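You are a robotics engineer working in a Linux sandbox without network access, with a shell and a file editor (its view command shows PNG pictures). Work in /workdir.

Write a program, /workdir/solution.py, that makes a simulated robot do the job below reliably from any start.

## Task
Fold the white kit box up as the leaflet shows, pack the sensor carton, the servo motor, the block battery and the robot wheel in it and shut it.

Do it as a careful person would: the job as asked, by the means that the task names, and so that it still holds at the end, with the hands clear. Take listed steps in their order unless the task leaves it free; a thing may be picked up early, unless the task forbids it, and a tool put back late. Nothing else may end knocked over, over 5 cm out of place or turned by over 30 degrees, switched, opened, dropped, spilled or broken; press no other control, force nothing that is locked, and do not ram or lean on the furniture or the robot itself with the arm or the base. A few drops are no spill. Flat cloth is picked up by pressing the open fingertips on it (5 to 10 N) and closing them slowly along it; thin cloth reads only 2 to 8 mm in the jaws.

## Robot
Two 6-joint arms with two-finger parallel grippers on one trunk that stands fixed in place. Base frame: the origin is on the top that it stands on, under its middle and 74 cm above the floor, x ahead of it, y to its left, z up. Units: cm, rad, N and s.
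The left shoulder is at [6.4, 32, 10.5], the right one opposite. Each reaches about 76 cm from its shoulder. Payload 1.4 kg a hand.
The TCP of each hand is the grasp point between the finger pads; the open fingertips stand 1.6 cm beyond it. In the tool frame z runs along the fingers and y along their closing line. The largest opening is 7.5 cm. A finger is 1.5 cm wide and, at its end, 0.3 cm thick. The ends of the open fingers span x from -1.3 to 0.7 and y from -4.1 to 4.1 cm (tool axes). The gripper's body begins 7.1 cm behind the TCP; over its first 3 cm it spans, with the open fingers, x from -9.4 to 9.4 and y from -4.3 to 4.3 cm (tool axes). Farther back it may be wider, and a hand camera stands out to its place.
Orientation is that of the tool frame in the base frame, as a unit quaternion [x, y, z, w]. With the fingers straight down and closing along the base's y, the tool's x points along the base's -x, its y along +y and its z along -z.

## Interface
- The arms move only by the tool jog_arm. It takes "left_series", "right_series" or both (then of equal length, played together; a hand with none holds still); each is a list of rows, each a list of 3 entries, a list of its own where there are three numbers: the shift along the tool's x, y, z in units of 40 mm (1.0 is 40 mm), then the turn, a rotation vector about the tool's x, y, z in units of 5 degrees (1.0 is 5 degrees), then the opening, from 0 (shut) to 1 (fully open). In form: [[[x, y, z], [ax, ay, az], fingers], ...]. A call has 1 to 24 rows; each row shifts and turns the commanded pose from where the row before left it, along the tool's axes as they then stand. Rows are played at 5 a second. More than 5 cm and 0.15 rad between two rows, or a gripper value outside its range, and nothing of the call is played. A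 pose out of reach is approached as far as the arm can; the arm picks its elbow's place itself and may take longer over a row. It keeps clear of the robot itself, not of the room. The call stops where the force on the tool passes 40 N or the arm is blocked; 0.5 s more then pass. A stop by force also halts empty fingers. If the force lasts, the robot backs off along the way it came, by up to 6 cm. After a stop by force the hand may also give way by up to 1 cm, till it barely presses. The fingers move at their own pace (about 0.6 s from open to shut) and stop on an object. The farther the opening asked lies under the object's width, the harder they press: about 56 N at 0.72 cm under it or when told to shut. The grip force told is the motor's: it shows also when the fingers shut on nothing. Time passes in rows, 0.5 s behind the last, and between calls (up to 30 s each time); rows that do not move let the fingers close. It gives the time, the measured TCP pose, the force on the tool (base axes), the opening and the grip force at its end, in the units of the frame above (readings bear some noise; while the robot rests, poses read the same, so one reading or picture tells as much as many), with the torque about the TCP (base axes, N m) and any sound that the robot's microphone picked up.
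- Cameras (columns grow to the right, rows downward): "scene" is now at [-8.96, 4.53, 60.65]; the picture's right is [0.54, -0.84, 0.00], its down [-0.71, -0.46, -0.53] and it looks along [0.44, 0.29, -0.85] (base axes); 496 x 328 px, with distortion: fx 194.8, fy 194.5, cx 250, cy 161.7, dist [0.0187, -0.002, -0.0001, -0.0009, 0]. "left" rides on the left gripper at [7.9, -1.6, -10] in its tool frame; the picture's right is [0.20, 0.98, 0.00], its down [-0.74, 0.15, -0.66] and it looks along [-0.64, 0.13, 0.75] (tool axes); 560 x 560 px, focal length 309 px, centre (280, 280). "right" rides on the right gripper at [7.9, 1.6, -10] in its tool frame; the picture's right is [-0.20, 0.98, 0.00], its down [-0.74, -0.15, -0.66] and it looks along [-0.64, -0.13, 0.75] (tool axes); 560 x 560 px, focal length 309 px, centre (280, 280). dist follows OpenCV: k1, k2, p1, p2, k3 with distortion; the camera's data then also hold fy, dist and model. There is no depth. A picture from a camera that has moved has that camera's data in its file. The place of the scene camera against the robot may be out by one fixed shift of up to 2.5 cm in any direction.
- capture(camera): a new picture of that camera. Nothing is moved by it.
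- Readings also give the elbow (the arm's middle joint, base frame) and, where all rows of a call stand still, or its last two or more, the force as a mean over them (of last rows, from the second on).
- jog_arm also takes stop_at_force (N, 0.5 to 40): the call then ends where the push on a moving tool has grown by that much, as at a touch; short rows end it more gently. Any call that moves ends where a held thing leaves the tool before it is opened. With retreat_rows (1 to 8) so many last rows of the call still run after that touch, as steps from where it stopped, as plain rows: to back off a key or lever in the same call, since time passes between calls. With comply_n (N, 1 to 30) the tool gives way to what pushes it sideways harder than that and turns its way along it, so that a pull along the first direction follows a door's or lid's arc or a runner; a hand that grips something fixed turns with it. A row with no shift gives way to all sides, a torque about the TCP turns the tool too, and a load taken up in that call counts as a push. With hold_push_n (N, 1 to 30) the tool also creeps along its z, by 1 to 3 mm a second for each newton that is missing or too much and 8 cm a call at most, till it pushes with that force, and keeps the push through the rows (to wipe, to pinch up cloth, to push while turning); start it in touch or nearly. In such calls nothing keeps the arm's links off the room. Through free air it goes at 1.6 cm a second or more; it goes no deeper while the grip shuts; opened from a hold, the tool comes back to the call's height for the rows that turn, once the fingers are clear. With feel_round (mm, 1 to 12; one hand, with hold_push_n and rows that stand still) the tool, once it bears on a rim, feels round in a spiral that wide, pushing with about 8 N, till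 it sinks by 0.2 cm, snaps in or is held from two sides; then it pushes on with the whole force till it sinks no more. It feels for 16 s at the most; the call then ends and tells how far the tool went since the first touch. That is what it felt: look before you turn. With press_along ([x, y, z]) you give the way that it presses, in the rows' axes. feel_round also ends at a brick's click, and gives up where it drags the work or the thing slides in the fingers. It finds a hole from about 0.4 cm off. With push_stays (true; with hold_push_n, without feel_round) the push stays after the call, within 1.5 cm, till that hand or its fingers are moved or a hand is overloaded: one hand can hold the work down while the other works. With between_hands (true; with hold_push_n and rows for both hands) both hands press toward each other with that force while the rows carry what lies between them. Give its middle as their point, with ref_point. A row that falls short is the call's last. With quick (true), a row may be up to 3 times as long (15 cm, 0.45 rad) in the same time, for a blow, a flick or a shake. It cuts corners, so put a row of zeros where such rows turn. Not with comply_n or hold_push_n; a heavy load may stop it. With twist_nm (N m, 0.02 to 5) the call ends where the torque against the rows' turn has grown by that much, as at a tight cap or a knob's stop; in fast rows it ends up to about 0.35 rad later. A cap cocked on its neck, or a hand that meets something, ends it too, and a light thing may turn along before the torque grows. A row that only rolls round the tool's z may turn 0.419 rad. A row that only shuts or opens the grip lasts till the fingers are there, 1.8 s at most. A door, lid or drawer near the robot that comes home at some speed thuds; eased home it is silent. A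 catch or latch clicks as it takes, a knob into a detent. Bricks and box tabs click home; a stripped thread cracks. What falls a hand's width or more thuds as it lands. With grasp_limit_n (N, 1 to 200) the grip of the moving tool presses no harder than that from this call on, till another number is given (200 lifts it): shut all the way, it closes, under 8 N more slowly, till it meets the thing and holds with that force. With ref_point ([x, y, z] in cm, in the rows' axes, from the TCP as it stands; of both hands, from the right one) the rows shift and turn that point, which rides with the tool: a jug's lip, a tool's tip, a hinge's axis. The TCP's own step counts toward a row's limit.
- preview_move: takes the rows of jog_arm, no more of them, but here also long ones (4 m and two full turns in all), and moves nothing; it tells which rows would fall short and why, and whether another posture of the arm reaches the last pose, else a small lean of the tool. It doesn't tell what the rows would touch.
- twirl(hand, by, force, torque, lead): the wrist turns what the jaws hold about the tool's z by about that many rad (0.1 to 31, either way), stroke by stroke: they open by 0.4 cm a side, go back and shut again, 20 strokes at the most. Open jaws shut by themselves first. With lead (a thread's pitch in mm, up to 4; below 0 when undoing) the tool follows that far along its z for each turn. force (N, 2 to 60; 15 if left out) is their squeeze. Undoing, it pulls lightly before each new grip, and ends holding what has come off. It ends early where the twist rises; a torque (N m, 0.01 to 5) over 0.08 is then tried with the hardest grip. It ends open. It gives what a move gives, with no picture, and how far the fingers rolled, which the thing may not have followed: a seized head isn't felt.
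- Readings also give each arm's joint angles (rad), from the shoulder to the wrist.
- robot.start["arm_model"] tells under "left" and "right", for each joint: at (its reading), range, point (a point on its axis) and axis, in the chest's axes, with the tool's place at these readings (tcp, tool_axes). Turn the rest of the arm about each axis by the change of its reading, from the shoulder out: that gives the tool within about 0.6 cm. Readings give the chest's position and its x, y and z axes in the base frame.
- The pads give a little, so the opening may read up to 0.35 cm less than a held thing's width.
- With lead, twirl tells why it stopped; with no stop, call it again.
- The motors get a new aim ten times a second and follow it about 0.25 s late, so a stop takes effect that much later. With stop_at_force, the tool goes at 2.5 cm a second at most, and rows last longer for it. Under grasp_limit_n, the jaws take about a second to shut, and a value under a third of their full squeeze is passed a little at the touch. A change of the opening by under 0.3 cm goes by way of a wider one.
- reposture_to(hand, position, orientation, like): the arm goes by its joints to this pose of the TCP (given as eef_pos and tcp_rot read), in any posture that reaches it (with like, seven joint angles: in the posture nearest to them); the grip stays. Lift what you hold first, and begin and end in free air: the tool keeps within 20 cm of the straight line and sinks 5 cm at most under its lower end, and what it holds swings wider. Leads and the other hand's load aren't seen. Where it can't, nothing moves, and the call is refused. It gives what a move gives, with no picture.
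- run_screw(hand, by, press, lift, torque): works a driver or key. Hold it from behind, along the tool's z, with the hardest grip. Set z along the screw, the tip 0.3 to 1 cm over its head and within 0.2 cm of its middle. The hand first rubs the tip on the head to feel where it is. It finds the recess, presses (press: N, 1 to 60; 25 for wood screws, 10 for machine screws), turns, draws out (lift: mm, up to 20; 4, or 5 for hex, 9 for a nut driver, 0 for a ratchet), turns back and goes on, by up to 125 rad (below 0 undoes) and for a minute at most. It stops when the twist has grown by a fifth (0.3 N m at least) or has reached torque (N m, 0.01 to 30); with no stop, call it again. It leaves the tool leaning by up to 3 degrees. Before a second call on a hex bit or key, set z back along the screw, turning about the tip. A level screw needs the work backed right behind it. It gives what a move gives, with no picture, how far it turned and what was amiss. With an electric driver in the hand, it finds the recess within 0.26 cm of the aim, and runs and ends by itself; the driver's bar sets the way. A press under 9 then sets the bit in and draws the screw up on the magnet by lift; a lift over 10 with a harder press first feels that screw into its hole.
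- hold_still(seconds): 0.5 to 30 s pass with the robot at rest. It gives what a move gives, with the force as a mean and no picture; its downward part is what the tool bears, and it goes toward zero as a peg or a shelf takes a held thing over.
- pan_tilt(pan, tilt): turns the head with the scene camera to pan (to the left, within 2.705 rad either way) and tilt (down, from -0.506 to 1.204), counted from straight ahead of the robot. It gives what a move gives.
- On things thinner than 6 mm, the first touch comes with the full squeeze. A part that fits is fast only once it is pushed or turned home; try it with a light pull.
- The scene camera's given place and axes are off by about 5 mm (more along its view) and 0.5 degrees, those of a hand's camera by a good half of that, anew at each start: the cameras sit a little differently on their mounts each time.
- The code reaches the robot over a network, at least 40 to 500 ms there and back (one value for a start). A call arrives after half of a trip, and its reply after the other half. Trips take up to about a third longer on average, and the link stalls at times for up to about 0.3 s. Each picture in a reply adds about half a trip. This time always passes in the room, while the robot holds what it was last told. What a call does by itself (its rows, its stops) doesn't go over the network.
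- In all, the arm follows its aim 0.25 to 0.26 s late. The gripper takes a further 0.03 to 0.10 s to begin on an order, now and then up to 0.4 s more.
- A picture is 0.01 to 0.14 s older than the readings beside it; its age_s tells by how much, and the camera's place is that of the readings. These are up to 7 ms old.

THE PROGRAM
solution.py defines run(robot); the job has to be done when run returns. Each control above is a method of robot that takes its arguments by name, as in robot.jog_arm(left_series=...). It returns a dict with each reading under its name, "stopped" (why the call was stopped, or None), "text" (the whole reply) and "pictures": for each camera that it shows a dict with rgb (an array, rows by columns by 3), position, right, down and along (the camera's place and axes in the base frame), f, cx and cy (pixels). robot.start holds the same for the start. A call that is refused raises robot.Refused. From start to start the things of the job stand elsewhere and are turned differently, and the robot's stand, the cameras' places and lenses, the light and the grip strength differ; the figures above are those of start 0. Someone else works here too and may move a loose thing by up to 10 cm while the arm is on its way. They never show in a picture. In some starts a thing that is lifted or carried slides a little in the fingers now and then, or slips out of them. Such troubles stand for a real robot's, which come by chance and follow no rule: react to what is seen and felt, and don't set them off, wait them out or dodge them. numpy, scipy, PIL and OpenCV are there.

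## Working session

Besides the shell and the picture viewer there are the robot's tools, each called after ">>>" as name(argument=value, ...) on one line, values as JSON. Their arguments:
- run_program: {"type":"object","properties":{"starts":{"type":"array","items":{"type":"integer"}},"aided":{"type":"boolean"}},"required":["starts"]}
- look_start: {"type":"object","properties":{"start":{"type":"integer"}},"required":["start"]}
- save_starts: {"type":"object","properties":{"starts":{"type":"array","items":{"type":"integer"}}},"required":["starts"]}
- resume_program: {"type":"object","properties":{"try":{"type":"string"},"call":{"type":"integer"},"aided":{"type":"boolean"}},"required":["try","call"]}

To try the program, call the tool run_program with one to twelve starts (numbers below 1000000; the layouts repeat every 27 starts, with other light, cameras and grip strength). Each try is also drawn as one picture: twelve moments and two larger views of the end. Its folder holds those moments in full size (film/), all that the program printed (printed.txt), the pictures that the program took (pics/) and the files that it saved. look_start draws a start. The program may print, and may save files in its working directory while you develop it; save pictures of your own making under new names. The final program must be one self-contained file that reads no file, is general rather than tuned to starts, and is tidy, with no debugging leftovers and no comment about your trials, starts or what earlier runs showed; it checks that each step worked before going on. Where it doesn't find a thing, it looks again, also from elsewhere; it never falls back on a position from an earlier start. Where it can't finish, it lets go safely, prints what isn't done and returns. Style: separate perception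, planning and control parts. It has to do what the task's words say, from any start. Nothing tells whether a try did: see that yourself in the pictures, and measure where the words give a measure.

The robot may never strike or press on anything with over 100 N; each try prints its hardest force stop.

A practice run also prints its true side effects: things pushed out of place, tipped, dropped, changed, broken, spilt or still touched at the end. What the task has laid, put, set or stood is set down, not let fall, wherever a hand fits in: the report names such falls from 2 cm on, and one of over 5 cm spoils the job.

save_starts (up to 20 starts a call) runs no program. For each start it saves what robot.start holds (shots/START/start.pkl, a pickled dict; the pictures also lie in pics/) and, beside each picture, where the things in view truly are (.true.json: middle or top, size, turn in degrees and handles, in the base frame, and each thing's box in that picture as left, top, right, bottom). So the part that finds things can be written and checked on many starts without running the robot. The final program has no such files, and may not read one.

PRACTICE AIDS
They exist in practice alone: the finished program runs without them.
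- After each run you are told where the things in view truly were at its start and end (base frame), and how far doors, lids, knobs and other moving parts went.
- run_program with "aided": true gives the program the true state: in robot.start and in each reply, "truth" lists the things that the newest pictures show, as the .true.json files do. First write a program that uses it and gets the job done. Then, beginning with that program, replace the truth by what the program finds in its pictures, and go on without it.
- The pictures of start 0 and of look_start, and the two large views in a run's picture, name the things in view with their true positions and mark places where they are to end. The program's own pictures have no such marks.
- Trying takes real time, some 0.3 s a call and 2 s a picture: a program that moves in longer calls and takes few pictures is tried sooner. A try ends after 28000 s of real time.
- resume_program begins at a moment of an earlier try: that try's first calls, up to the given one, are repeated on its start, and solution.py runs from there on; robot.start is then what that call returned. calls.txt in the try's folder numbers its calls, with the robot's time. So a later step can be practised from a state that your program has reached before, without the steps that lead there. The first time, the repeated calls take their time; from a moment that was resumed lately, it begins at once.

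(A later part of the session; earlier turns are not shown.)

```bash
cd /workdir; cat > tools/lag.py <<'E'
# distance between commanded and measured pose at the end of each jog
import sys,glob,pickle; sys.path.insert(0,'/workdir/tools')
exec(open('/workdir/src/a_geometry.py').read())
np.set_printoptions(precision=2,suppress=True,linewidth=160)
for run in sys.argv[1:]:
  for d in glob.glob(f'/workdir/runs/{run}*'):
    try: log=pickle.load(open(d+'/log.pkl','rb'))
    except Exception: continue
    P=lambda r,h:(np.array(r[h+'_eef_pos']),Rotation.from_quat(r[h+'_tcp_rot']).as_matrix())
    cmd={h:P(log[0][2],h) for h in HANDS}
    for i,(n,k,r) in enumerate(log):
        if n!='jog_arm': continue
        for h in HANDS:
            rows=k.get(h+'_series')
            if not rows: continue
            stop=int(r['stopped'].split('row ')[1].split()[0]) if r['stopped'] and 'row ' in r['stopped'] else 99
            for a,b,g in rows[:stop]: p,R=cmd[h]; cmd[h]=(p+R@np.array(a)*4,R@from_rotvec(np.radians(5)*np.array(b)))
            p,R=P(r,h); e=np.linalg.norm(cmd[h][0]-p); w=np.linalg.norm(to_rotvec(cmd[h][1]@R.T))
            if e>5.2 or r['stopped']: print(d[-10:],i,h,len(rows),'%.1f cm %.2f rad'%(e,w),np.array(r[h+'_ft_force']),(r['stopped'] or '')[:60])
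            if r['stopped']: cmd[h]=(p,R)
E
python3 tools/lag.py 019 02 03 | tail -50; grep -h "blocked" runs/033*/calls.txt | head; tail -3 runs/033*/calls.txt | cut -c1-200
```

```text
028_start6 5 right 5 7.1 cm 0.23 rad [ 1.1 -4.4 20.7] 
028_start6 6 right 1 7.2 cm 0.23 rad [ 0.1  0.9 19.4] 
028_start6 7 right 1 7.2 cm 0.23 rad [-1.7  2.2 19.8] 
028_start6 8 right 1 7.4 cm 0.24 rad [-1.7  2.6 19.7] 
028_start6 9 right 1 7.7 cm 0.25 rad [-1.1  2.6 20.8] 
028_start6 10 right 1 7.8 cm 0.26 rad [-1.3  3.  19.4] 
028_start6 16 right 5 7.7 cm 0.26 rad [ 1.2  5.  20.8] 
028_start6 17 right 1 7.3 cm 0.26 rad [-2.4 -1.2 19.5] 
028_start6 18 right 1 7.4 cm 0.27 rad [-1.9 -2.2 20.5] 
028_start6 19 right 1 6.9 cm 0.24 rad [-2.6 -2.1 20.4] 
020_start6 2 left 7 8.0 cm 0.24 rad [-0.5  0.9 -2.2] 
020_start6 3 left 22 6.6 cm 0.25 rad [ 2.6 -4.2  0.5] 
020_start6 17 right 2 5.3 cm 0.23 rad [ 8.2 -2.6  1.7] 
020_start6 23 left 7 6.9 cm 0.25 rad [-0.3 -0.8 -1.9] 
020_start6 26 right 9 7.3 cm 0.26 rad [ 1.3 -0.3 12.4] 
030_start6 8 left 8 8.3 cm 0.28 rad [ 4.1 -5.6 27.7] 
030_start6 9 left 1 5.3 cm 0.16 rad [-2.8  1.9 26.6] 
030_start6 14 left 2 5.3 cm 0.13 rad [-5.4  1.5 26.7] 
030_start6 15 left 2 6.5 cm 0.19 rad [-4.4  1.4 27.3] 
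030_start6 19 left 12 14.5 cm 0.40 rad [ 1.6  4.5 28.6] 
030_start6 20 right 6 5.9 cm 0.24 rad [-0.2  0.2 -2.5] stopped in row 2 (left hand): the arm was blocked (hand on s
031_start6 7 right 8 10.0 cm 0.33 rad [ 0.9 -2.  29.6] 
031_start6 8 right 1 10.6 cm 0.36 rad [-2.   2.7 32. ] 
031_start6 9 right 18 11.9 cm 0.41 rad [-1.7  1.5 29.2] 
031_start6 18 right 8 9.9 cm 0.32 rad [ 3.7 -2.5 30.2] 
031_start6 19 right 1 10.6 cm 0.35 rad [-2.7  5.  30. ] 
031_start6 20 right 18 11.3 cm 0.39 rad [ 0.1 -1.3 26.9] 
031_start6 29 right 8 11.0 cm 0.40 rad [ 5.3  7.4 31.6] 
031_start6 30 right 1 9.1 cm 0.31 rad [-1.3 -3.  32.2] 
031_start6 31 right 14 7.1 cm 0.08 rad [-2.4 -2.1 26.8] 
031_start6 40 right 8 11.1 cm 0.39 rad [ 6.3  6.  30.7] 
031_start6 41 right 1 9.1 cm 0.31 rad [-2.7 -1.4 30.2] 
031_start6 42 right 14 6.9 cm 0.09 rad [-1.9 -1.1 26.6] 
031_start6 57 right 8 7.5 cm 0.13 rad [ 2.   1.2 31.8] 
031_start6 58 right 1 6.9 cm 0.09 rad [-2.6  1.6 30.3] 
031_start6 59 right 14 8.7 cm 0.11 rad [-2.8  0.7 29.7] 
031_start6 69 left 8 9.5 cm 0.28 rad [-1.4 -5.  28.6] 
031_start6 70 left 1 8.4 cm 0.24 rad [ 0.1  2.3 27.9] 
031_start6 71 left 14 8.2 cm 0.16 rad [ 1.2  5.8 28. ] 
032_start6 1 left 8 7.9 cm 0.25 rad [-0.2 -1.4 -1.2] 
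032_start6 15 left 1 5.3 cm 0.24 rad [ 0.6 -0.8 -0.6] 
032_start6 18 left 7 5.2 cm 0.25 rad [-0.7 -1.6 -2.1] 
032_start6 22 left 22 5.3 cm 0.23 rad [-3.7  5.4 -1.4] 
032_start6 24 left 5 5.3 cm 0.22 rad [0.4 0.1 1.2] 
032_start6 25 left 1 5.8 cm 0.24 rad [-2.7  3.2 -1.2] 
032_start6 26 left 1 5.9 cm 0.24 rad [-2.   3.2 -1.7] 
032_start6 27 left 1 5.9 cm 0.24 rad [-1.9  2.2 -0.1] 
032_start6 28 left 2 5.8 cm 0.24 rad [ 0.4 -0.5  0.2] 
032_start6 29 left 24 10.7 cm 1.26 rad [-1.7  0.5  0.5] 
033_start6 22 right 18 14.4 cm 0.56 rad [-0.7 -0.7  1.8] stopped in row 18 (right hand): the arm was blocked; the com
107 253.9 s jog_arm
108 254.7 s jog_arm
109 259.9 s jog_arm
```

```bash
cd /workdir; python3 - <<'E'
p='src/c_zplanner.py'; s=open(p).read()
s=s.replace('''        slack = np.min([read - JOINT_MIN, JOINT_MAX - read, read + give - JOINT_MIN, JOINT_MAX - read - give,
                        5 * (self.MOST_GIVE - abs(give))], (0, -1))
        return np.stack([q, read + give]), 10 * np.minimum(margin + 0.05, slack)
''','''        slack = np.min([read - JOINT_MIN, JOINT_MAX - read, read + give - JOINT_MIN, JOINT_MAX - read - give], (0, -1))
        lag = np.linalg.norm(forward(hand, q + give)[0] - tcp, axis=-1)
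        return np.stack([q, read + give]), np.min([10 * margin + 0.5, 10 * slack, self.MOST_LAG - lag], 0)
''').replace("ENOUGH, LEAST, MOST_GIVE = 1.5, 0.3, 0.33","ENOUGH, LEAST, MOST_LAG = 1.5, 0.3, 11.0")
open(p,'w').write(s)
E
cat > /tmp/a.py <<'E'
import sys,pickle; sys.path.insert(0,'/workdir/tools'); exec(open('/workdir/src/a_geometry.py').read())
np.set_printoptions(precision=2,suppress=True,linewidth=160)
log=pickle.load(open('/workdir/runs/033_start6/log.pkl','rb'))
P=lambda r,h:(np.array(r[h+'_eef_pos']),Rotation.from_quat(r[h+'_tcp_rot']).as_matrix())
h='right'; p,R=P(log[19][2],h); print(log[19][0],log[20][0])
for i in (20,21,22):
    for a,b,g in log[i][1]['right_series']: p,R=p+R@np.array(a)*4,R@from_rotvec(np.radians(5)*np.array(b))
    print(i,p,P(log[i][2],h)[0],inverse(h,p,R)[0],inverse(h,*P(log[i][2],h))[0],log[i][2]['right_gripper_width'])
print(log[22][2]['text'][:600])
E
python3 /tmp/a.py
```

```text
jog_arm jog_arm
20 [25.36  1.38 -6.15] [25.2   2.43  1.36] [1.   0.73 1.58 0.94 1.76 1.05] [0.99 0.57 1.52 1.07 1.7  1.02] 7.46
21 [25.17 -1.3  -5.69] [25.35  2.18  1.32] [0.98 0.71 1.63 0.98 1.79 1.01] [0.99 0.57 1.52 1.07 1.7  1.02] 7.17
22 [ 19.58 -10.98  -6.22] [25.54  1.99  3.39] [0.76 0.28 2.35 0.53 1.49 0.77] [0.77 0.15 2.23 0.22 1.2  0.91] 4.96
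time: 259.9
left_eef_pos: [35.75, 33.14, 20.77]
left_tcp_rot: [-0.048, 0.974, 0.012, 0.221]
left_ft_force: [-0.3, -0.7, 0.0]
left_wrist_torque: [-0.02, -0.01, -0.03]
left_gripper_width: 0.01
left_gripper_force: 37.4
left_joint angles: [-0.105, -0.096, 0.0, 1.604, 1.189, 1.569, -0.007]
left_elbow: [5.55, 29.94, 36.65]
right_eef_pos: [25.54, 1.99, 3.39]
right_tcp_rot: [0.016, 0.947, 0.318, 0.048]
right_ft_force: [-0.7, -0.7, 1.8]
right_wrist_torque: [0.07, -0.02, -0.03]
right_gripper_width: 4.96
right_gripper_force: 0.0
right_joint angles: [0.775, 0.147, 0.0, 2.225, 0.213, 1.203, 0.913]
right_el
```

```bash
cd /workdir; sed -i 's/MOST_LAG = 1.5, 0.3, 11.0/MOST_LAG = 1.5, 0.3, 12.0/' src/c_zplanner.py; sed -i "s/for n in ('inner wall',('wing',1),'flap'):/for n in ('inner wall',('wing',1),'flap',('side',1)):/; s/360 if n==('wing',1)/360 if n[1]==1/; s/t=EdgeLift(d.angles,n)/t=EdgeLift({**d.angles,n:0},n)/" exp/t2.py; python3 mim/go.py exp/t2.py; cat > /tmp/a.py <<'E'
import sys,pickle; sys.path.insert(0,'/workdir/tools'); exec(open('/workdir/src/a_geometry.py').read())
for r in ('030','020','031','019'):
    import glob
    log=pickle.load(open(glob.glob(f'/workdir/runs/{r}*')[0]+'/log.pkl','rb'))
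    print({l[2]['stopped'] for l in log})
E
python3 /tmp/a.py
```

```text
--- {} None
inner wall
  0    .    .    .    .    .    .    .    .    .    .    .    .    .    .    .
 30    .  0.7  1.0  1.0    .    .    .  0.8  0.8  0.8    .    .    .    .    .
 60    . -0.2  1.0  0.8    .    .  0.1  1.0  1.0  0.8    . -0.4  1.0  1.0  1.0
 90    .    .    .    .    .    .    .    .  0.8    .    .    .    .  0.8  1.0
120  0.4    .    .    .    .  1.0  0.8    .    .    .  1.0  0.8    .    .  0.0
150    .    .    .    .    .  0.8  1.0  0.8    .    .  1.0  1.0  0.9    .    .
180    .    .    .    .    .    .  0.8  0.8  0.8    .    .  0.1 -0.1  0.1    .
('wing', 1)
  0    .    .    .    .    .    .    .    .    .    .  1.1 -0.3  0.5  1.4    .
 30    .    .    .    .    .    .  0.2    .    .    .    .  0.6 -0.5  0.4  0.8
 60    .    .    .    .    .    .    .  0.6 -0.1    .    .    .  1.4  1.5  1.5
 90    .    .    .  0.7  1.4 -0.6    . -0.2  1.5  1.5  1.5  1.4  1.5  1.5  1.1
120  1.4  1.4  1.3  1.1  1.5  1.5  1.4  1.0  0.4  1.1  1.0  0.8 -0.0    .  0.6
150  1.5  1.5  0.8    .  1.4  1.4  0.8 -0.4    .  0.6  0.7 -0.1    .    .    .
180  1.5  1.1  0.1    .  1.4  1.1  0.7    .    .    .    .    .    .    .    .
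210  1.5  1.0    .    .  1.1    .    .    .    .    .    .    .    .    .    .
240  1.4  0.2    .    .  1.0    .    .    .    . -0.3    .    .    .    .    .
270  1.5  1.5  0.9  0.2    .  0.6  1.0  0.5    .    .    .    .    .    .    .
300  1.5  1.4    .    .    .  1.5  1.5  0.3    .    .  1.5  1.5  1.4  0.5  0.9
330    .    .  0.2    .    .    . -0.1  0.2    .    .  1.1  1.5  1.4    .    .
flap
  0    .    .    .    .    .    .    .    .    .    .    .    .    .    .    .
 30    .    .    .    .    .    .    .    .    .    .    .    . -0.5  0.2  1.4
 60    .    .    .    . -0.6    .    .    .  1.4  0.8  0.5  0.5  1.5  1.2  1.5
 90  0.2 -0.2  0.9  1.5  1.1  1.4  1.4  1.5  1.5  0.9  1.5  1.5  1.5  1.5  0.7
120  1.5  1.5  1.5  1.5  1.4  1.5  1.5  1.5  1.5  1.2    .    .    .    .    .
150  0.6  1.4  1.5  1.1    .    .    .    .    .    .    .    .    .    .    .
180    .    .    .    .    .    .    .    .    .    .    .    .    .    .    .
('side', 1)
  0  1.2    .  0.3  1.4  0.5  1.4    .  0.1  1.5  1.4  1.3    . -0.1  1.3  1.5
 30  1.4  1.4 -0.4  0.7    .  1.5  1.5  0.2  0.5  1.3  1.5  1.5  0.3  0.0  1.1
 60  1.4  1.5  0.8 -0.1    .  1.5  1.5  1.5  0.8  0.4  1.5  1.5  1.5  0.2  0.4
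 90    .  0.4  0.0  0.4    .  0.8  1.5  1.4  1.5  0.8  0.9  0.8  0.6  0.8  0.9
120    . -0.1  0.8  1.5  1.4  0.4  0.8  1.5  1.5  1.5  0.4  0.2  1.5  1.5  1.5
150    .  0.7 -0.4  1.4  1.4  1.3  0.5  0.2  1.5  1.5  1.1  0.0  0.3  1.5  1.5
180  0.5  1.4  0.3    .  1.2  1.4  1.5  0.1    .  1.4  1.5  1.3 -0.1    .  1.3
210  1.4  1.5  1.5  0.5    .  1.5  1.5  1.5  0.5    .  1.5  1.5  1.4  0.5    .
240  1.4  1.5  1.5  1.4  0.1  1.5  1.5  1.5  1.2    .  1.0  1.4  1.2    .    .
270  1.2  1.4  1.1  1.4  1.2 -0.2 -0.2    . -0.2 -0.2    .    .    .    .    .
300  0.1  1.4  1.5  1.5  1.4    .  1.2  1.5  1.5  1.5    .    .  1.2  1.4  1.0
330    .  0.5  1.5  1.5  1.4    .  0.5  1.5  1.5  1.5    .  0.5  1.4  1.5  1.5
{None, 'stopped in row 2 (left hand): the arm was blocked (hand on something outside); the commanded pose is now the measured one'}
{None}
{None}
{None}
```

```bash
cd /workdir && ls && ls src exp dev tools mim && wc -l src/* dev/* && cat mk.sh last.sh
```

```text
__pycache__
dev
exp
last.sh
mim
mk.sh
pics
runs
shots
solution.py
src
start0
tools
view
dev:
ctl.py
harness.py
kin.py

exp:
c1.py
c2.py
e1.py
e2.py
e3.py
e4.py
e5.py
e6.py
lib.py
p1.py
p2.py
p3.py
p4.py
p5.py
p6.py
probe.py
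probe2.py
q1.py
q2.py
q3.py
t.py
t2.py

mim:
go.py
sim.py

src:
a_geometry.py
b_track.py
c_plan.py
c_shapes.py
c_zplanner.py
d_control.py
e_job.py

tools:
ba.py
fits.pkl
keep.py
lag.py
logs.py
map.py
mont.py
rect.py
relook.py
resume.py
src.py
  201 src/a_geometry.py
  334 src/b_track.py
  186 src/c_plan.py
  348 src/c_shapes.py
  160 src/c_zplanner.py
  114 src/d_control.py
  220 src/e_job.py
  124 dev/ctl.py
  117 dev/harness.py
   59 dev/kin.py
 1863 total
#!/bin/bash
cat src/[a-e]_*.py dev/harness.py "$@" > solution.py; python3 -m py_compile solution.py
#!/bin/bash
n=$(ls -d runs/* | tail -1 | cut -c6-8); date +%T
for d in runs/${n}_*; do echo $d; grep -v '^\.\.\.\.' $d/printed.txt | grep -v "${G:-^  look . True}" | tail -${T:-60} | cut -c1-${W:-190}; done
```

```bash
cd /workdir && cat src/a_geometry.py
```

```text
"""Folds the kit box, packs the four parts into it and shuts it.

Lengths are in cm, angles of hinges in degrees, other angles in rad. The box frame has u toward the
front wall, v to the left of that and z up, with its origin on the table under the middle of the bottom.
"""
import copy
import functools
import itertools

import cv2
import numpy as np
from scipy.ndimage import map_coordinates
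from scipy.sparse import coo_matrix
from scipy.sparse.csgraph import dijkstra
from scipy.spatial import ConvexHull
from scipy.spatial.transform import Rotation

# ======================================================================================================
# Models: the arms, the hands and the box
# ======================================================================================================

HANDS = ('left', 'right')
SIDE = {'left': 1, 'right': -1}
OTHER = {'left': 'right', 'right': 'left'}
X, Y, Z = np.eye(3)


def unit(v):
    v = np.asarray(v, float)
    return v / (np.linalg.norm(v, axis=-1, keepdims=True) + 1e-12)


def skew(v):
    return np.array([[0, -v[2], v[1]], [v[2], 0, -v[0]], [-v[1], v[0], 0]])


def turn(axis, angle):
    """Rotation matrices about a unit axis, for one angle or an array of them."""
    k, a = skew(axis), np.asarray(angle, float)[..., None, None]
    return np.eye(3) + np.sin(a) * k + (1 - np.cos(a)) * (k @ k)


def from_rotvec(w):
    return cv2.Rodrigues(np.array(w, float))[0]


def to_rotvec(R):
    return Rotation.from_matrix(R).as_rotvec()


def frame(fingers, closing):
    """The tool's axes for these directions of the fingers and of their closing line."""
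    z = unit(fingers)
    y = unit(np.asarray(closing, float) - z * (z @ closing))
    return np.array([skew(y) @ z, y, z]).T


JOINT_MIN = np.array([-2.583, -1.536, 0.035, -1.536, 0.035, -2.059])
JOINT_MAX = np.array([3.019, 2.059, 3.054, 1.536, 3.107, 2.059])
JOINT_STIFFNESS = np.array([80, 80, 80, 10.5, 10.5, 10.5])
JOINT_LAG = np.radians([0.28, 0.55, 0.5, 0.52, 0.52, 0.4])
UPPER_ARM, FOREARM, WRIST = 26.4, np.array([24.5, 0, 6.0]), 7.4
WRIST_TO_TCP = np.array([4.4, 0, 16.63])
FLANGE = turn(Y, np.pi / 2)
FULL_OPENING = 7.5
JAW_STEP = 0.33  # the least change of the opening that the jaws make directly
TIP_Z = 1.6


def shoulder(hand):
    return np.array([6.0, 30.0 * SIDE[hand], 10.5])


def arm_chain(hand, q):
    """Points on the six joint axes, these axes, and the TCP's position and axes."""
    s, q = -SIDE[hand], np.moveaxis(np.asarray(q, float), -1, 0)
    base = turn(Z, s * q[0])
    upper = base @ turn(Y, q[1])
    fore = upper @ turn(Y, q[2] - np.pi / 2)
    link = fore @ turn(Y, q[3])
    wrist = link @ turn(Z, -s * (q[4] - np.pi / 2))
    R = wrist @ turn(X, s * q[5]) @ FLANGE
    points = [shoulder(hand) + 0 * base[..., 0], shoulder(hand) + 2 * base[..., 0]]
    points.append(points[-1] + UPPER_ARM * upper[..., 2])
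    points.append(points[-1] + fore @ FOREARM)
    points += [points[-1] + WRIST * link[..., 0]] * 2
    axes = [s * base[..., 2], base[..., 1], base[..., 1], base[..., 1], -s * link[..., 2], s * wrist[..., 0]]
    return points, axes, points[-1] + R @ WRIST_TO_TCP, R


def forward(hand, q):
    return arm_chain(hand, q)[2:]


def inverse(hand, p, R):
    """Joint angles for TCP poses, and their margin to the nearest limit (negative: out of reach)."""
    s = -SIDE[hand]
    w = p - R @ WRIST_TO_TCP - shoulder(hand)
    azimuth = np.arctan2(w[..., 1], w[..., 0])
    M = turn(Z, -azimuth) @ R @ FLANGE.T
    yaw = np.arcsin(np.clip(M[..., 1, 0], -1, 1))
    pitch = (np.arctan2(-M[..., 2, 0], M[..., 0, 0]) + np.pi / 2) % (2 * np.pi) - np.pi / 2
    N = turn(Z, -yaw) @ turn(Y, -pitch) @ M
    out = np.hypot(w[..., 0], w[..., 1]) - 2 - WRIST * np.cos(pitch)
    up = w[..., 2] + WRIST * np.sin(pitch)
    span, fore = np.hypot(out, up), np.linalg.norm(FOREARM)
    bend = np.arccos(np.clip((span ** 2 - UPPER_ARM ** 2 - fore ** 2) / (2 * UPPER_ARM * fore), -1, 1))
    lift = np.arctan2(out, up) - np.arctan2(fore * np.sin(bend), UPPER_ARM + fore * np.cos(bend))
    elbow = bend + np.arctan2(FOREARM[2], FOREARM[0])
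    q = np.stack([s * azimuth, lift, elbow, pitch - lift - elbow + np.pi / 2, np.pi / 2 - s * yaw,
                  s * np.arctan2(N[..., 2, 1], N[..., 1, 1])], -1)
    margin = np.minimum(np.minimum(q - JOINT_MIN, JOINT_MAX - q).min(-1), (UPPER_ARM + fore - span) / 8)
    return q, margin


def jacobian(hand, q, at):
    """Motion (rows: shift, turn) of the tool at the place `at` for each joint (columns)."""
    points, axes, _, _ = arm_chain(hand, q)
    return np.array([np.r_[np.cross(a, at - p), a] for p, a in zip(points, axes)]).T


def fingertip(finger, opening):
    """The end of a finger (+1 or -1; 0 for the point between them) in the tool frame."""
    return np.array([0.1, finger * opening / 2, TIP_Z])


# Cross-sections of a finger from its tip back: z, x of the back edge, and its thickness.
FINGER_SECTIONS = ((1.6, -0.5, 0.22), (-1.45, -3.8, 0.62), (-3.3, -6.3, 1.45), (-4.4, -9.2, 1.9), (-7.1, -9.4, 2.7))
FINGER_FRONT = 0.7


class Panel:
    """A rigid piece of the blank: its outline lying flat, its hinge and the edges that are cut."""

    def __init__(self, parent, pivot, axis, outline, cuts):
        self.parent, self.outline = parent, np.array(outline, float)
        self.pivot, self.axis = np.array([*pivot, CARD / 2]), np.array([*axis, 0.0])
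        ends = np.roll(self.outline, -1, 0)
        normals = unit((ends - self.outline) @ [[0, -1], [1, 0]])
        self.normals = normals * np.sign(((self.outline - self.outline.mean(0)) * normals).sum(1))[:, None]
        self.cuts = [(self.outline[i], ends[i], self.normals[i]) for i in cuts]


CARD = 0.3
HALF_WIDTH, HALF_LENGTH, WALL = 8.15, 6.66, 4.69


def blank_panels():
    def both(half):
        return half + [(u, -v) for u, v in half[::-1]]

    panels = {
        'bottom': Panel(None, (0, 0), (0, 0), both([(6.66, 8.15), (-6.66, 8.15)]), ()),
        'front wall': Panel('bottom', (6.66, 0), (0, -1), both([(11.35, 8.27), (7.2, 8.27), (6.66, 8.15)]), (0, 4)),
        'wall top': Panel('front wall', (11.35, 0), (0, -1), both([(12.03, 7.85), (11.35, 7.88)]), ()),
        'inner wall': Panel('wall top', (12.03, 0), (0, -1), both([(16.4, 7.55), (12.03, 7.85)]), (0, 2)),
        'back wall': Panel('bottom', (-6.66, 0), (0, 1), both([(-6.66, 8.14), (-11.38, 8.14)]), (0, 2)),
        'lid': Panel('back wall', (-11.38, 0), (0, 1), both([(-11.38, 7.72), (-23.63, 7.72)]), ()),
        'flap': Panel('lid', (-23.63, 0), (0, 1), both([(-23.63, 7.17), (-27.48, 6.08)]), (0, 1, 2)),
    }
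    panels['inner wall'].cuts.append((np.array([16.4, -2.75]), np.array([16.4, 2.75]), X[:2]))
    for s in (1, -1):
        m = np.array([1, s])
        panels['side', s] = Panel('bottom', m * (0, 8.15), (s, 0),
                                  m * [(6.33, 8.15), (6.33, 12.84), (-6.33, 12.84), (-6.33, 8.15)], (1,))
        panels['front ear', s] = Panel(('side', s), m * (6.33, 10), (0, -1), m * [
            (6.33, 8.47), (12.24, 8.47), (12.24, 11.62), (10.25, 12.64), (6.33, 12.64)], range(4))
        panels['back ear', s] = Panel(('side', s), m * (-6.33, 10), (0, 1), m * [
            (-6.33, 8.48), (-11.78, 8.48), (-11.78, 11.62), (-9.78, 12.65), (-6.33, 12.65)], range(4))
        panels['wing', s] = Panel('lid', m * (-17, 7.72), (s, 0), m * [
            (-12.1, 7.72), (-12.2, 8.45), (-12.75, 9.25), (-13.6, 10.0), (-14.8, 10.8), (-16.35, 11.55),
            (-21.45, 11.53), (-22.85, 7.72)], range(7))
        panels['inner wall'].cuts.append((m * (16.72, 2.9), m * (16.72, 6.05), X[:2]))
        panels['bottom'].cuts += [(m * (5.76, 2.58), m * (5.76, 6.32), X[:2]), (m * (6.24, 2.58), m * (6.24, 6.32), -X[:2])]
    return panels


PANELS = blank_panels()
HINGES = [name for name in PANELS if name != 'bottom']
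WALLS = ('side', 1), ('side', -1)
FRONT_PARTS = 'front wall', 'wall top', 'inner wall'
LID_PARTS = 'back wall', 'lid', 'flap', ('wing', 1), ('wing', -1)


@functools.lru_cache(maxsize=4096)
def bent(name, angle):
    panel = PANELS[name]
    R = turn(panel.axis, np.radians(angle))
    return R, panel.pivot - R @ panel.pivot


def placement(name, angles):
    """The rotation and the shift that take a panel from the flat blank to its place in the box frame."""
    if name == 'bottom':
        return np.eye(3), np.zeros(3)
    (R, t), (S, u) = placement(PANELS[name].parent, angles), bent(name, float(angles.get(name, 0)))
    return R @ S, t + R @ u


def fold(angles):
    return {name: placement(name, angles) for name in PANELS}
```

```bash
cd /workdir && cat src/c_plan.py src/c_zplanner.py
```

```text
# ======================================================================================================
# Planning
# ======================================================================================================

class Stop:
    """One stop of a hand's path: a point of the tool, its place, the tool's axes and the opening.

    With a force, the arm is aimed so far beyond the place that the point presses with that force.
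    """

    def __init__(self, place, axes, opening, point=None, force=(0, 0, 0)):
        self.place, self.axes, self.opening = np.array(place, float), axes, opening
        self.point = fingertip(0, 0) if point is None else point
        self.force = np.array(force, float)

    @property
    def tcp(self):
        return self.place - self.axes @ self.point

    def but(self, **changes):
        return Stop(**{**vars(self), **changes})

    def shifted(self, by):
        return self.but(place=self.place + by)

    def backed(self, by):
        return self.but(place=self.place - by * self.axes[:, 2], force=np.zeros(3))

    def seen_from(self, origin, heading):
        return self.but(place=origin + heading @ self.place, axes=heading @ self.axes, force=heading @ self.force)


def between(a, b, step=1.0, twist=0.1):
    """Stops along the straight way from a to b, without a."""
    start, w = a.tcp + a.axes @ b.point, to_rotvec(b.axes @ a.axes.T)
    n = int(np.ceil(max(np.linalg.norm(b.place - start) / step, np.linalg.norm(w) / twist,
                        abs(b.opening - a.opening) / 2.5, np.linalg.norm(b.force - a.force) / 5, 1)))
    return [Stop(start + t * (b.place - start), from_rotvec(t * w) @ a.axes, a.opening + t * (b.opening - a.opening),
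                 b.point, a.force + t * (b.force - a.force)) for t in np.arange(1, n + 1) / n]


def through(stops, step=1.0, twist=0.1):
    return [stop for a, b in zip(stops, stops[1:]) for stop in between(a, b, step, twist)]


# Balls that fill a finger (from its inner face), the hand and its camera: x, y, z, radius.
FINGER_BALLS = np.array([(0.1, 0.1, 1.1, 0.5), (0, 0.2, -0.7, 0.6), (-1.8, 0.2, -0.8, 0.6),
                         (-0.2, 0.5, -2.8, 0.9), (-2.4, 0.5, -2.8, 0.9), (-4.6, 0.5, -3.1, 0.9)] +
                        [(x, 1.3, -5.7, 1.5) for x in (-8.1, -5.6, -3.1, -0.6)])
HAND_BALLS = np.array([(x, y, -8.4, 2.0) for x in (-7.5, -4.4, -1.2) for y in (-2.8, 2.8)] +
                      [(-4.4, 0, -11.6, 3.8), (-4.4, 0, -16.6, 3.8), (0.5, 0, -12, 2), (4.2, 0.8, -12, 1.8), (8.3, 1.6, -10.7, 2.4)])
TIP_BALLS, BLADE_BALLS = 6, 12
MAST_RADIUS = 4.2


def arm_balls(hand, q, opening):
    """Centres and radii of balls that fill an arm; the fingertips come first."""
    points, axes, p, R = arm_chain(hand, q)
    fingers = np.repeat(FINGER_BALLS, 2, 0)
    balls = np.vstack([fingers, HAND_BALLS * [1, -SIDE[hand], 1, 1]])
    local = np.broadcast_to(balls[:, :3], (*np.shape(opening), len(balls), 3)).copy()
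    local[..., :len(fingers), 1] = (fingers[:, 1] + np.asarray(opening)[..., None] / 2) * np.resize([1, -1], len(fingers))
    links = [points[4] + 7.2 * SIDE[hand] * axes[4], (points[3] + points[4]) / 2]
    links += [points[3] + t * (points[2] - points[3]) for t in np.linspace(0, 1, 6)]
    links += [points[2] + t * (points[1] - points[2]) for t in np.linspace(0.2, 1, 5)]
    centres = np.concatenate([p[..., None, :] + local @ np.swapaxes(R, -1, -2), np.stack(links, -2)], -2)
    return centres, np.r_[balls[:, 3], 3.8, 4.4, 4.4, [3.8] * 10]


class Solid:
    """A convex body, given by its faces."""

    def __init__(self, corners):
        self.faces = np.unique(ConvexHull(corners).equations.round(4), axis=0)

    def distance(self, points):
        return functools.reduce(np.maximum, (points @ face[:3] + face[3] for face in self.faces))


def raised_panels(states, names=tuple(PANELS)):
    """The panels that stand off the table in any of these states of the box, each with its placement."""
    found = {}
    for angles in states:
        for name in names:
            R, t = placement(name, angles)
            corners = PANELS[name].outline @ R[:, :2].T + t
            if corners[:, 2].max() > 0.35:
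                found[name, corners.round(1).tobytes()] = PANELS[name], R, t, corners.min(0), corners.max(0)
    return list(found.values())


def card_clearance(centres, radii, panels, enough=3.0):
    """The least room between these panels and each set of balls in the box frame."""
    points, sizes = centres.reshape(-1, 3), np.broadcast_to(radii, centres.shape[:-1]).ravel()
    gaps = np.full(len(points), enough)
    low = np.flatnonzero(points[:, 2] - sizes < max([high[2] for *_, high in panels], default=0) + enough)
    points, sizes = points[low], sizes[low]
    for panel, R, t, lowest, highest in panels:
        near = np.flatnonzero(np.maximum(lowest - points, points - highest).max(1) < sizes + enough)
        local = (points[near] - t) @ R
        beside = (local[:, :2] @ panel.normals.T - (panel.outline * panel.normals).sum(1)).max(1, initial=0)
        gaps[low[near]] = np.minimum(gaps[low[near]], np.hypot(beside, local[:, 2] - CARD / 2) - CARD / 2 - sizes[near])
    return gaps.reshape(centres.shape[:-1]).min(-1, initial=enough)


def body_clearance(hand, centres, radii):
    """Room toward the mast, the arm's own upper arm and its foot."""
    own = len(radii) - 11
    hand_balls, upper_arm = (centres[..., :own, :], radii[:own]), (centres[..., -4:, :], np.array([4, 4.5, 5.5, 7]))
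    foot = np.hypot(np.linalg.norm(centres[..., :own, :2] - shoulder(hand)[:2], axis=-1), np.maximum(centres[..., :own, 2] - 8, 0))
    return np.min([(np.linalg.norm(centres[..., :2], axis=-1) - MAST_RADIUS - radii).min(-1),
                   mutual_clearance(hand_balls, upper_arm), (foot - radii[:own] - 6).min(-1)], 0)


def mutual_clearance(a, b):
    squares = (a[0] ** 2).sum(-1)[..., :, None] + (b[0] ** 2).sum(-1)[..., None, :] - 2 * a[0] @ np.swapaxes(b[0], -1, -2)
    return (np.sqrt(np.maximum(squares, 0)) - a[1][:, None] - b[1]).min((-1, -2))


class Room:
    """What the arms have to keep clear of."""

    def __init__(self, estimate):
        self.estimate, self.solids, self.walls, self.table_edges = estimate, {}, [], []

    def table_margin(self, points):
        return np.min([points[..., :2] @ edge[:2] + edge[2] for edge in self.table_edges] + [0 * points[..., 0] + 50], 0)

    def card_room(self, points):
        """Room for card at these points toward the things that stand about, and toward the robot's feet."""
        things = [points[..., :2] @ wall[:2] + wall[2] for wall in self.walls] + [solid.distance(points) for solid in self.solids.values()]
        feet = [np.linalg.norm(points[..., :2] - foot[:2], axis=-1) - 5 for foot in (0 * X, shoulder('left'), shoulder('right'))]
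        return np.min(things + [0 * points[..., 0] + 50], 0), np.min(feet, 0)

    def fixed_clearance(self, centres, radii):
        """Room toward the table, the walls and the things that stand about."""
        gaps = [centres[..., 2] - CARD] + [centres[..., :2] @ wall[:2] + wall[2] for wall in self.walls]
        return (np.min(gaps + [solid.distance(centres) for solid in self.solids.values()], 0) - radii).min(-1)

    def box_clearance(self, centres, radii, panels):
        return card_clearance((centres - self.estimate.origin) @ self.estimate.heading, radii, panels)

    def clearance(self, hand, q, opening, other, panels):
        balls = arm_balls(hand, q, opening)
        return np.min([self.fixed_clearance(*balls), body_clearance(hand, *balls) + 1, self.box_clearance(*balls, panels),
                       mutual_clearance(balls, other) - 0.5], 0)

    def route(self, hand, start, goal, opening, other, margin=2.0):
        """Joint angles by way of which an arm gets from start to goal through free air, or None."""
        rng, scale = np.random.default_rng(0), np.array([30, 30, 25, 20, 17, 10])
        clearance = functools.partial(self.clearance, hand, opening=opening, other=other, panels=raised_panels([self.estimate.angles]))
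        ends = clearance(np.array([start, goal]))

        def free(a, b):
            q = np.linspace(a, b, int(np.linalg.norm((b - a) * scale) / 1.5) + 2)
            needed = np.minimum(margin, np.min([gap - 0.3 + 0.1 * np.linalg.norm((q - end) * scale, axis=1)
                                                for gap, end in zip(ends, (start, goal))], 0))
            return (clearance(q) >= needed).all()

        if free(start, goal):
            return [goal]
        for count, spread in ((120, 0.3), (400, 0.6)):
            q = start + rng.uniform(-0.1, 1.1, (count, 1)) * (goal - start) + rng.normal(0, spread, (count, 6)) - [0, 0.15, 0.15, 0, 0, 0]
            lifted = [inverse(hand, p + way * d, R)[0] for p, R in (forward(hand, start), forward(hand, goal))
                      for way in (Z, -R[:, 2]) for d in (3, 7)]
            q = np.clip(np.vstack([lifted, q]), JOINT_MIN + 0.06, JOINT_MAX - 0.06)
            q = np.vstack([start, goal, q[clearance(q) > margin]])
            lengths = np.linalg.norm((q[:, None] - q) * scale, axis=-1) + 3
            checked = set()
            for _ in range(250):
                cost, before = dijkstra(lengths ** 1.1, indices=0, return_predecessors=True)
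                if np.isinf(cost[1]):
                    break
                path = [1]
                while path[-1]:
                    path.append(before[path[-1]])
                for a, b in zip(path, path[1:]):
                    if (a, b) not in checked and not free(q[a], q[b]):
                        lengths[a, b] = lengths[b, a] = 0
                        break
                    checked.add((a, b))
                else:
                    return [q[i] for i in path[-2::-1]]
        return None


class Planner:
    """Chooses the hand and the way to do a fold, and where the other hand holds the box down meanwhile."""

    ENOUGH, LEAST, MOST_LAG = 1.5, 0.3, 12.0

    def __init__(self, estimate, room):
        self.estimate, self.room = estimate, room

    def reach(self, hand, tcp, axes, force):
        """For tool poses in the box frame: the joints' true angles, their aims under the load, and their margin."""
        heading = self.estimate.heading
        tcp, axes = self.estimate.origin + tcp @ heading.T, heading @ axes
        (q, margin), read = inverse(hand, tcp, axes), self.estimate.joints_for(hand, tcp, axes)
        points, joint_axes, _, _ = arm_chain(hand, q)
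        torques = np.stack([(np.cross(a, tcp - c) * (force @ heading.T)).sum(-1) for c, a in zip(points, joint_axes)], -1)
        give = torques / 100 / JOINT_STIFFNESS
        slack = np.min([read - JOINT_MIN, JOINT_MAX - read, read + give - JOINT_MIN, JOINT_MAX - read - give], (0, -1))
        lag = np.linalg.norm(forward(hand, q + give)[0] - tcp, axis=-1)
        return np.stack([q, read + give]), np.min([10 * margin + 0.5, 10 * slack, self.MOST_LAG - lag], 0)

    def space(self, hand, q, opening, panels, skip):
        """The room that the arm has at these angles and aims, and the balls that it then fills."""
        centres, radii = arm_balls(hand, q, opening)
        return np.min([self.room.fixed_clearance(centres[0, :, BLADE_BALLS:], radii[BLADE_BALLS:]),
                       body_clearance(hand, centres, radii).min(0),
                       self.room.box_clearance(centres[0, :, skip:], radii[skip:], panels)], 0), centres, radii

    def ways(self, task, hands):
        """The ways in which a hand can follow one of a task's paths, best first: worth, hand, option, balls."""
        paths = task.paths
        stops, ends = [stop for *_, path in paths for stop in path], np.cumsum([len(path) for *_, path in paths])
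        tcp, axes, opening, force = (np.array([getattr(stop, key) for stop in stops]) for key in ('tcp', 'axes', 'opening', 'force'))
        panels, found = raised_panels([task.still]), []
        for hand in hands:
            q, margin = self.reach(hand, tcp, axes, force)
            for (cost, option, _), a, b in zip(paths, np.r_[0, ends], ends):
                if margin[a:b].min() > self.LEAST:
                    gaps, centres, radii = self.space(hand, q[:, a:b], opening[a:b], panels, task.touching)
                    safety = min(margin[a:b].min(), gaps.min(), self.ENOUGH)
                    if safety > self.LEAST:
                        found.append((safety - cost, hand, option, (np.vstack(centres[:, ::2]), radii)))
        return sorted(found, key=lambda way: -way[0])

    def holds(self, hand, task):
        """All ways for a hand to hold the box down for a task, best first: worth, places, axes, points and balls."""
        places, axes, points, cost = (np.concatenate(parts) for parts in zip(*map(hold_options, task.hold_on)))
        tcp, on_wall = places - np.einsum('nij,nj->ni', axes, points), task.hold_on[0] in WALLS
        q, margin = self.reach(hand, tcp, axes, -task.hold_force * Z)
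        margin = np.minimum(margin, self.reach(hand, tcp + (1.5 if on_wall else 6) * Z, axes, 0 * Z)[1])
        ok = np.flatnonzero((margin > self.LEAST) & (self.room.table_margin(self.estimate.origin + places @ self.estimate.heading.T) > 2.5))
        gaps, centres, radii = self.space(hand, q[:, ok], 0.0, raised_panels(task.states, LID_PARTS if on_wall else PANELS), 0)
        safety = np.min([margin[ok], gaps, centres[0, :, TIP_BALLS:BLADE_BALLS, 2].min(1) - 0.7], 0)
        worth = np.minimum(safety, self.ENOUGH) - cost[ok] - 0.03 * np.linalg.norm(places[ok] - task.near, axis=1)
        order = [i for i in np.argsort(-worth) if safety[i] > self.LEAST]
        balls = np.concatenate(centres[:, order, BLADE_BALLS:-4], 1), np.tile(radii[BLADE_BALLS:-4], 2)
        return worth[order], places[ok][order], axes[ok][order], points[ok][order], balls

    def with_holder(self, ways, task):
        """The best of these ways together with a place for the other hand."""
        best, holds = (-np.inf, None), {}
        for worth, hand, option, (centres, radii) in ways:
            if OTHER[hand] not in holds:
                holds[OTHER[hand]] = self.holds(OTHER[hand], task)
            value, places, axes, points, (held, sizes) = holds[OTHER[hand]]
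            swept = centres[:, BLADE_BALLS:-4].reshape(-1, 3), np.tile(radii[BLADE_BALLS:-4], len(centres))
            hopeful = np.flatnonzero(worth + value > best[0] + 0.05)
            thick, heavy = swept[1] > 3, sizes > 3
            coarse = mutual_clearance((held[hopeful][:, heavy], sizes[heavy]), (swept[0][thick][::3], swept[1][thick][::3]))
            for chunk in np.array_split(hopeful[coarse > 1.3], max(1, (coarse > 1.3).sum() // 30)):
                if not len(chunk) or worth + value[chunk[0]] < best[0] + 0.05:
                    break
                gap = mutual_clearance((held[chunk], sizes), swept) - 1.3
                total = np.where(gap > 0, worth + value[chunk] + np.minimum(gap / 1.5 - self.ENOUGH, 0), -np.inf)
                i = chunk[total.argmax()]
                if total.max() > best[0]:
                    best = total.max(), (hand, option, Stop(places[i], axes[i], 0.0, points[i], -task.hold_force * Z))
        return best

    def choose(self, task, hands=HANDS):
        """The worth of the best way to do a task, and that way: hand, option and the other hand's hold."""
        if any(self.room.table_margin(self.estimate.origin + self.estimate.heading @ point) < 1.5 for point in task.backed):
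            return -np.inf, None
        ways = self.ways(task, hands)
        if task.hold_on:
            return self.with_holder(ways, task)
        return (ways[0][0], (*ways[0][1:3], None)) if ways else (-np.inf, None)

    def worth_at(self, pose, tasks):
        """How well each of these tasks goes with the box at this pose, up to the first that does not go."""
        estimate = copy.copy(self.estimate)
        estimate.x = np.r_[estimate.x[:36], pose]
        planner, worths = copy.copy(self), []
        planner.estimate, planner.room = estimate, copy.copy(self.room)
        planner.room.estimate = estimate
        for task in tasks:
            worth = planner.choose(task)[0] - self.ENOUGH * bool(task.hold_on)
            if worth < task.least_worth:
                break
            worths.append(worth)
        return worths


class Moves:
    """The poses on the table to which the box can be slid from where it is, and the ways there."""

    AXES = np.arange(12, 39, 2), np.arange(-34, 35, 2), np.radians(np.arange(0, 360, 10))
    SWEET_SPOT = np.array([26, 0])

    def __init__(self, estimate, room):
        self.room, self.now, self.poses = room, estimate.x[36:].copy(), np.stack(np.meshgrid(*self.AXES, indexing='ij'), -1).reshape(-1, 3)
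        placed = fold(estimate.angles)
        rim = np.vstack([np.linspace(panel.outline, np.roll(panel.outline, 1, 0), 4)[1:].reshape(-1, 2) @ placed[name][0][:, :2].T + placed[name][1]
                         for name, panel in PANELS.items()])
        rim = rim[np.unique((rim / [2, 2, 6]).round(), axis=0, return_index=True)[1]]
        things, feet = (gaps.min(-1) for gaps in room.card_room(self.placed(rim)))
        self.footing = room.table_margin(self.placed(PANELS['bottom'].outline @ np.eye(2, 3))).min(-1)
        self.free = (things > 2) & (feet > 0.5) & (self.footing > 1)
        toll = 1 + 15 * np.maximum(2 - things, 0) + 2 * np.maximum(1.5 - feet, 0) + 2 * np.maximum(-1 - self.footing, 0)
        toll += np.maximum(np.hypot(self.poses[:, 0] - 24, self.poses[:, 1] / 2.2) - 9, 0) / 2
        index = np.arange(len(self.poses)).reshape([len(axis) for axis in self.AXES])
        links = []
        for step in itertools.product((-1, 0, 1), repeat=3):
            a, b = index.ravel(), np.roll(index, step, (0, 1, 2)).ravel()
            length = self.apart(self.poses[a], self.poses[b])
            links.append(np.c_[length * (toll[a] + toll[b]) / 2, a, b][length < 5])
        cost, a, b = np.vstack(links).T
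        self.cost, self.before = dijkstra(coo_matrix((cost, (a.astype(int), b.astype(int)))), return_predecessors=True,
                                          indices=self.apart(self.poses, self.now).argmin())

    @staticmethod
    def apart(a, b):
        return np.hypot(np.linalg.norm((a - b)[..., :2], axis=-1), 24 * np.sin((a - b)[..., 2] / 2))

    def placed(self, points):
        return points @ np.swapaxes(turn(Z, self.poses[:, 2]), 1, 2) + (self.poses * [1, 1, 0])[:, None]

    def promising(self, tasks):
        """Well spread poses, those first that bring the work between the arms at the least effort."""
        work = self.placed(np.mean([task.near for task in tasks], 0)[None])[:, 0, :2]
        facing = turn(Z, self.poses[:, 2]) @ np.mean([task.facing for task in tasks], 0)
        cost = np.linalg.norm((work - self.SWEET_SPOT) / [4, 8], axis=1) - 2 * facing[:, 0] + self.cost / 60
        backed = [point for task in tasks for point in task.backed]
        cost[~self.free | (self.room.table_margin(self.placed(np.array([0 * X] + backed))).min(1) < 2.5)] = np.inf
        while np.isfinite(cost.min()):
            best = cost.argmin()
            yield best
            distance = self.apart(self.poses, self.poses[best])
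            cost += np.where(distance < 3, np.inf, 1.5 * np.exp(-(distance / 7) ** 2))

    def way_to(self, goal):
        """The poses on the way to a goal, in the box's present frame."""
        nodes = [goal]
        while self.before[nodes[-1]] >= 0:
            nodes.append(self.before[nodes[-1]])
        way = np.vstack([self.now, self.poses[nodes[-2::-1] or [goal]]]) - self.now
        way[:, 2] = np.unwrap(way[:, 2])
        way[1:-1] = (way[:-2] + way[1:-1] + way[2:]) / 3
        return way[1:] @ turn(Z, self.now[2])
```

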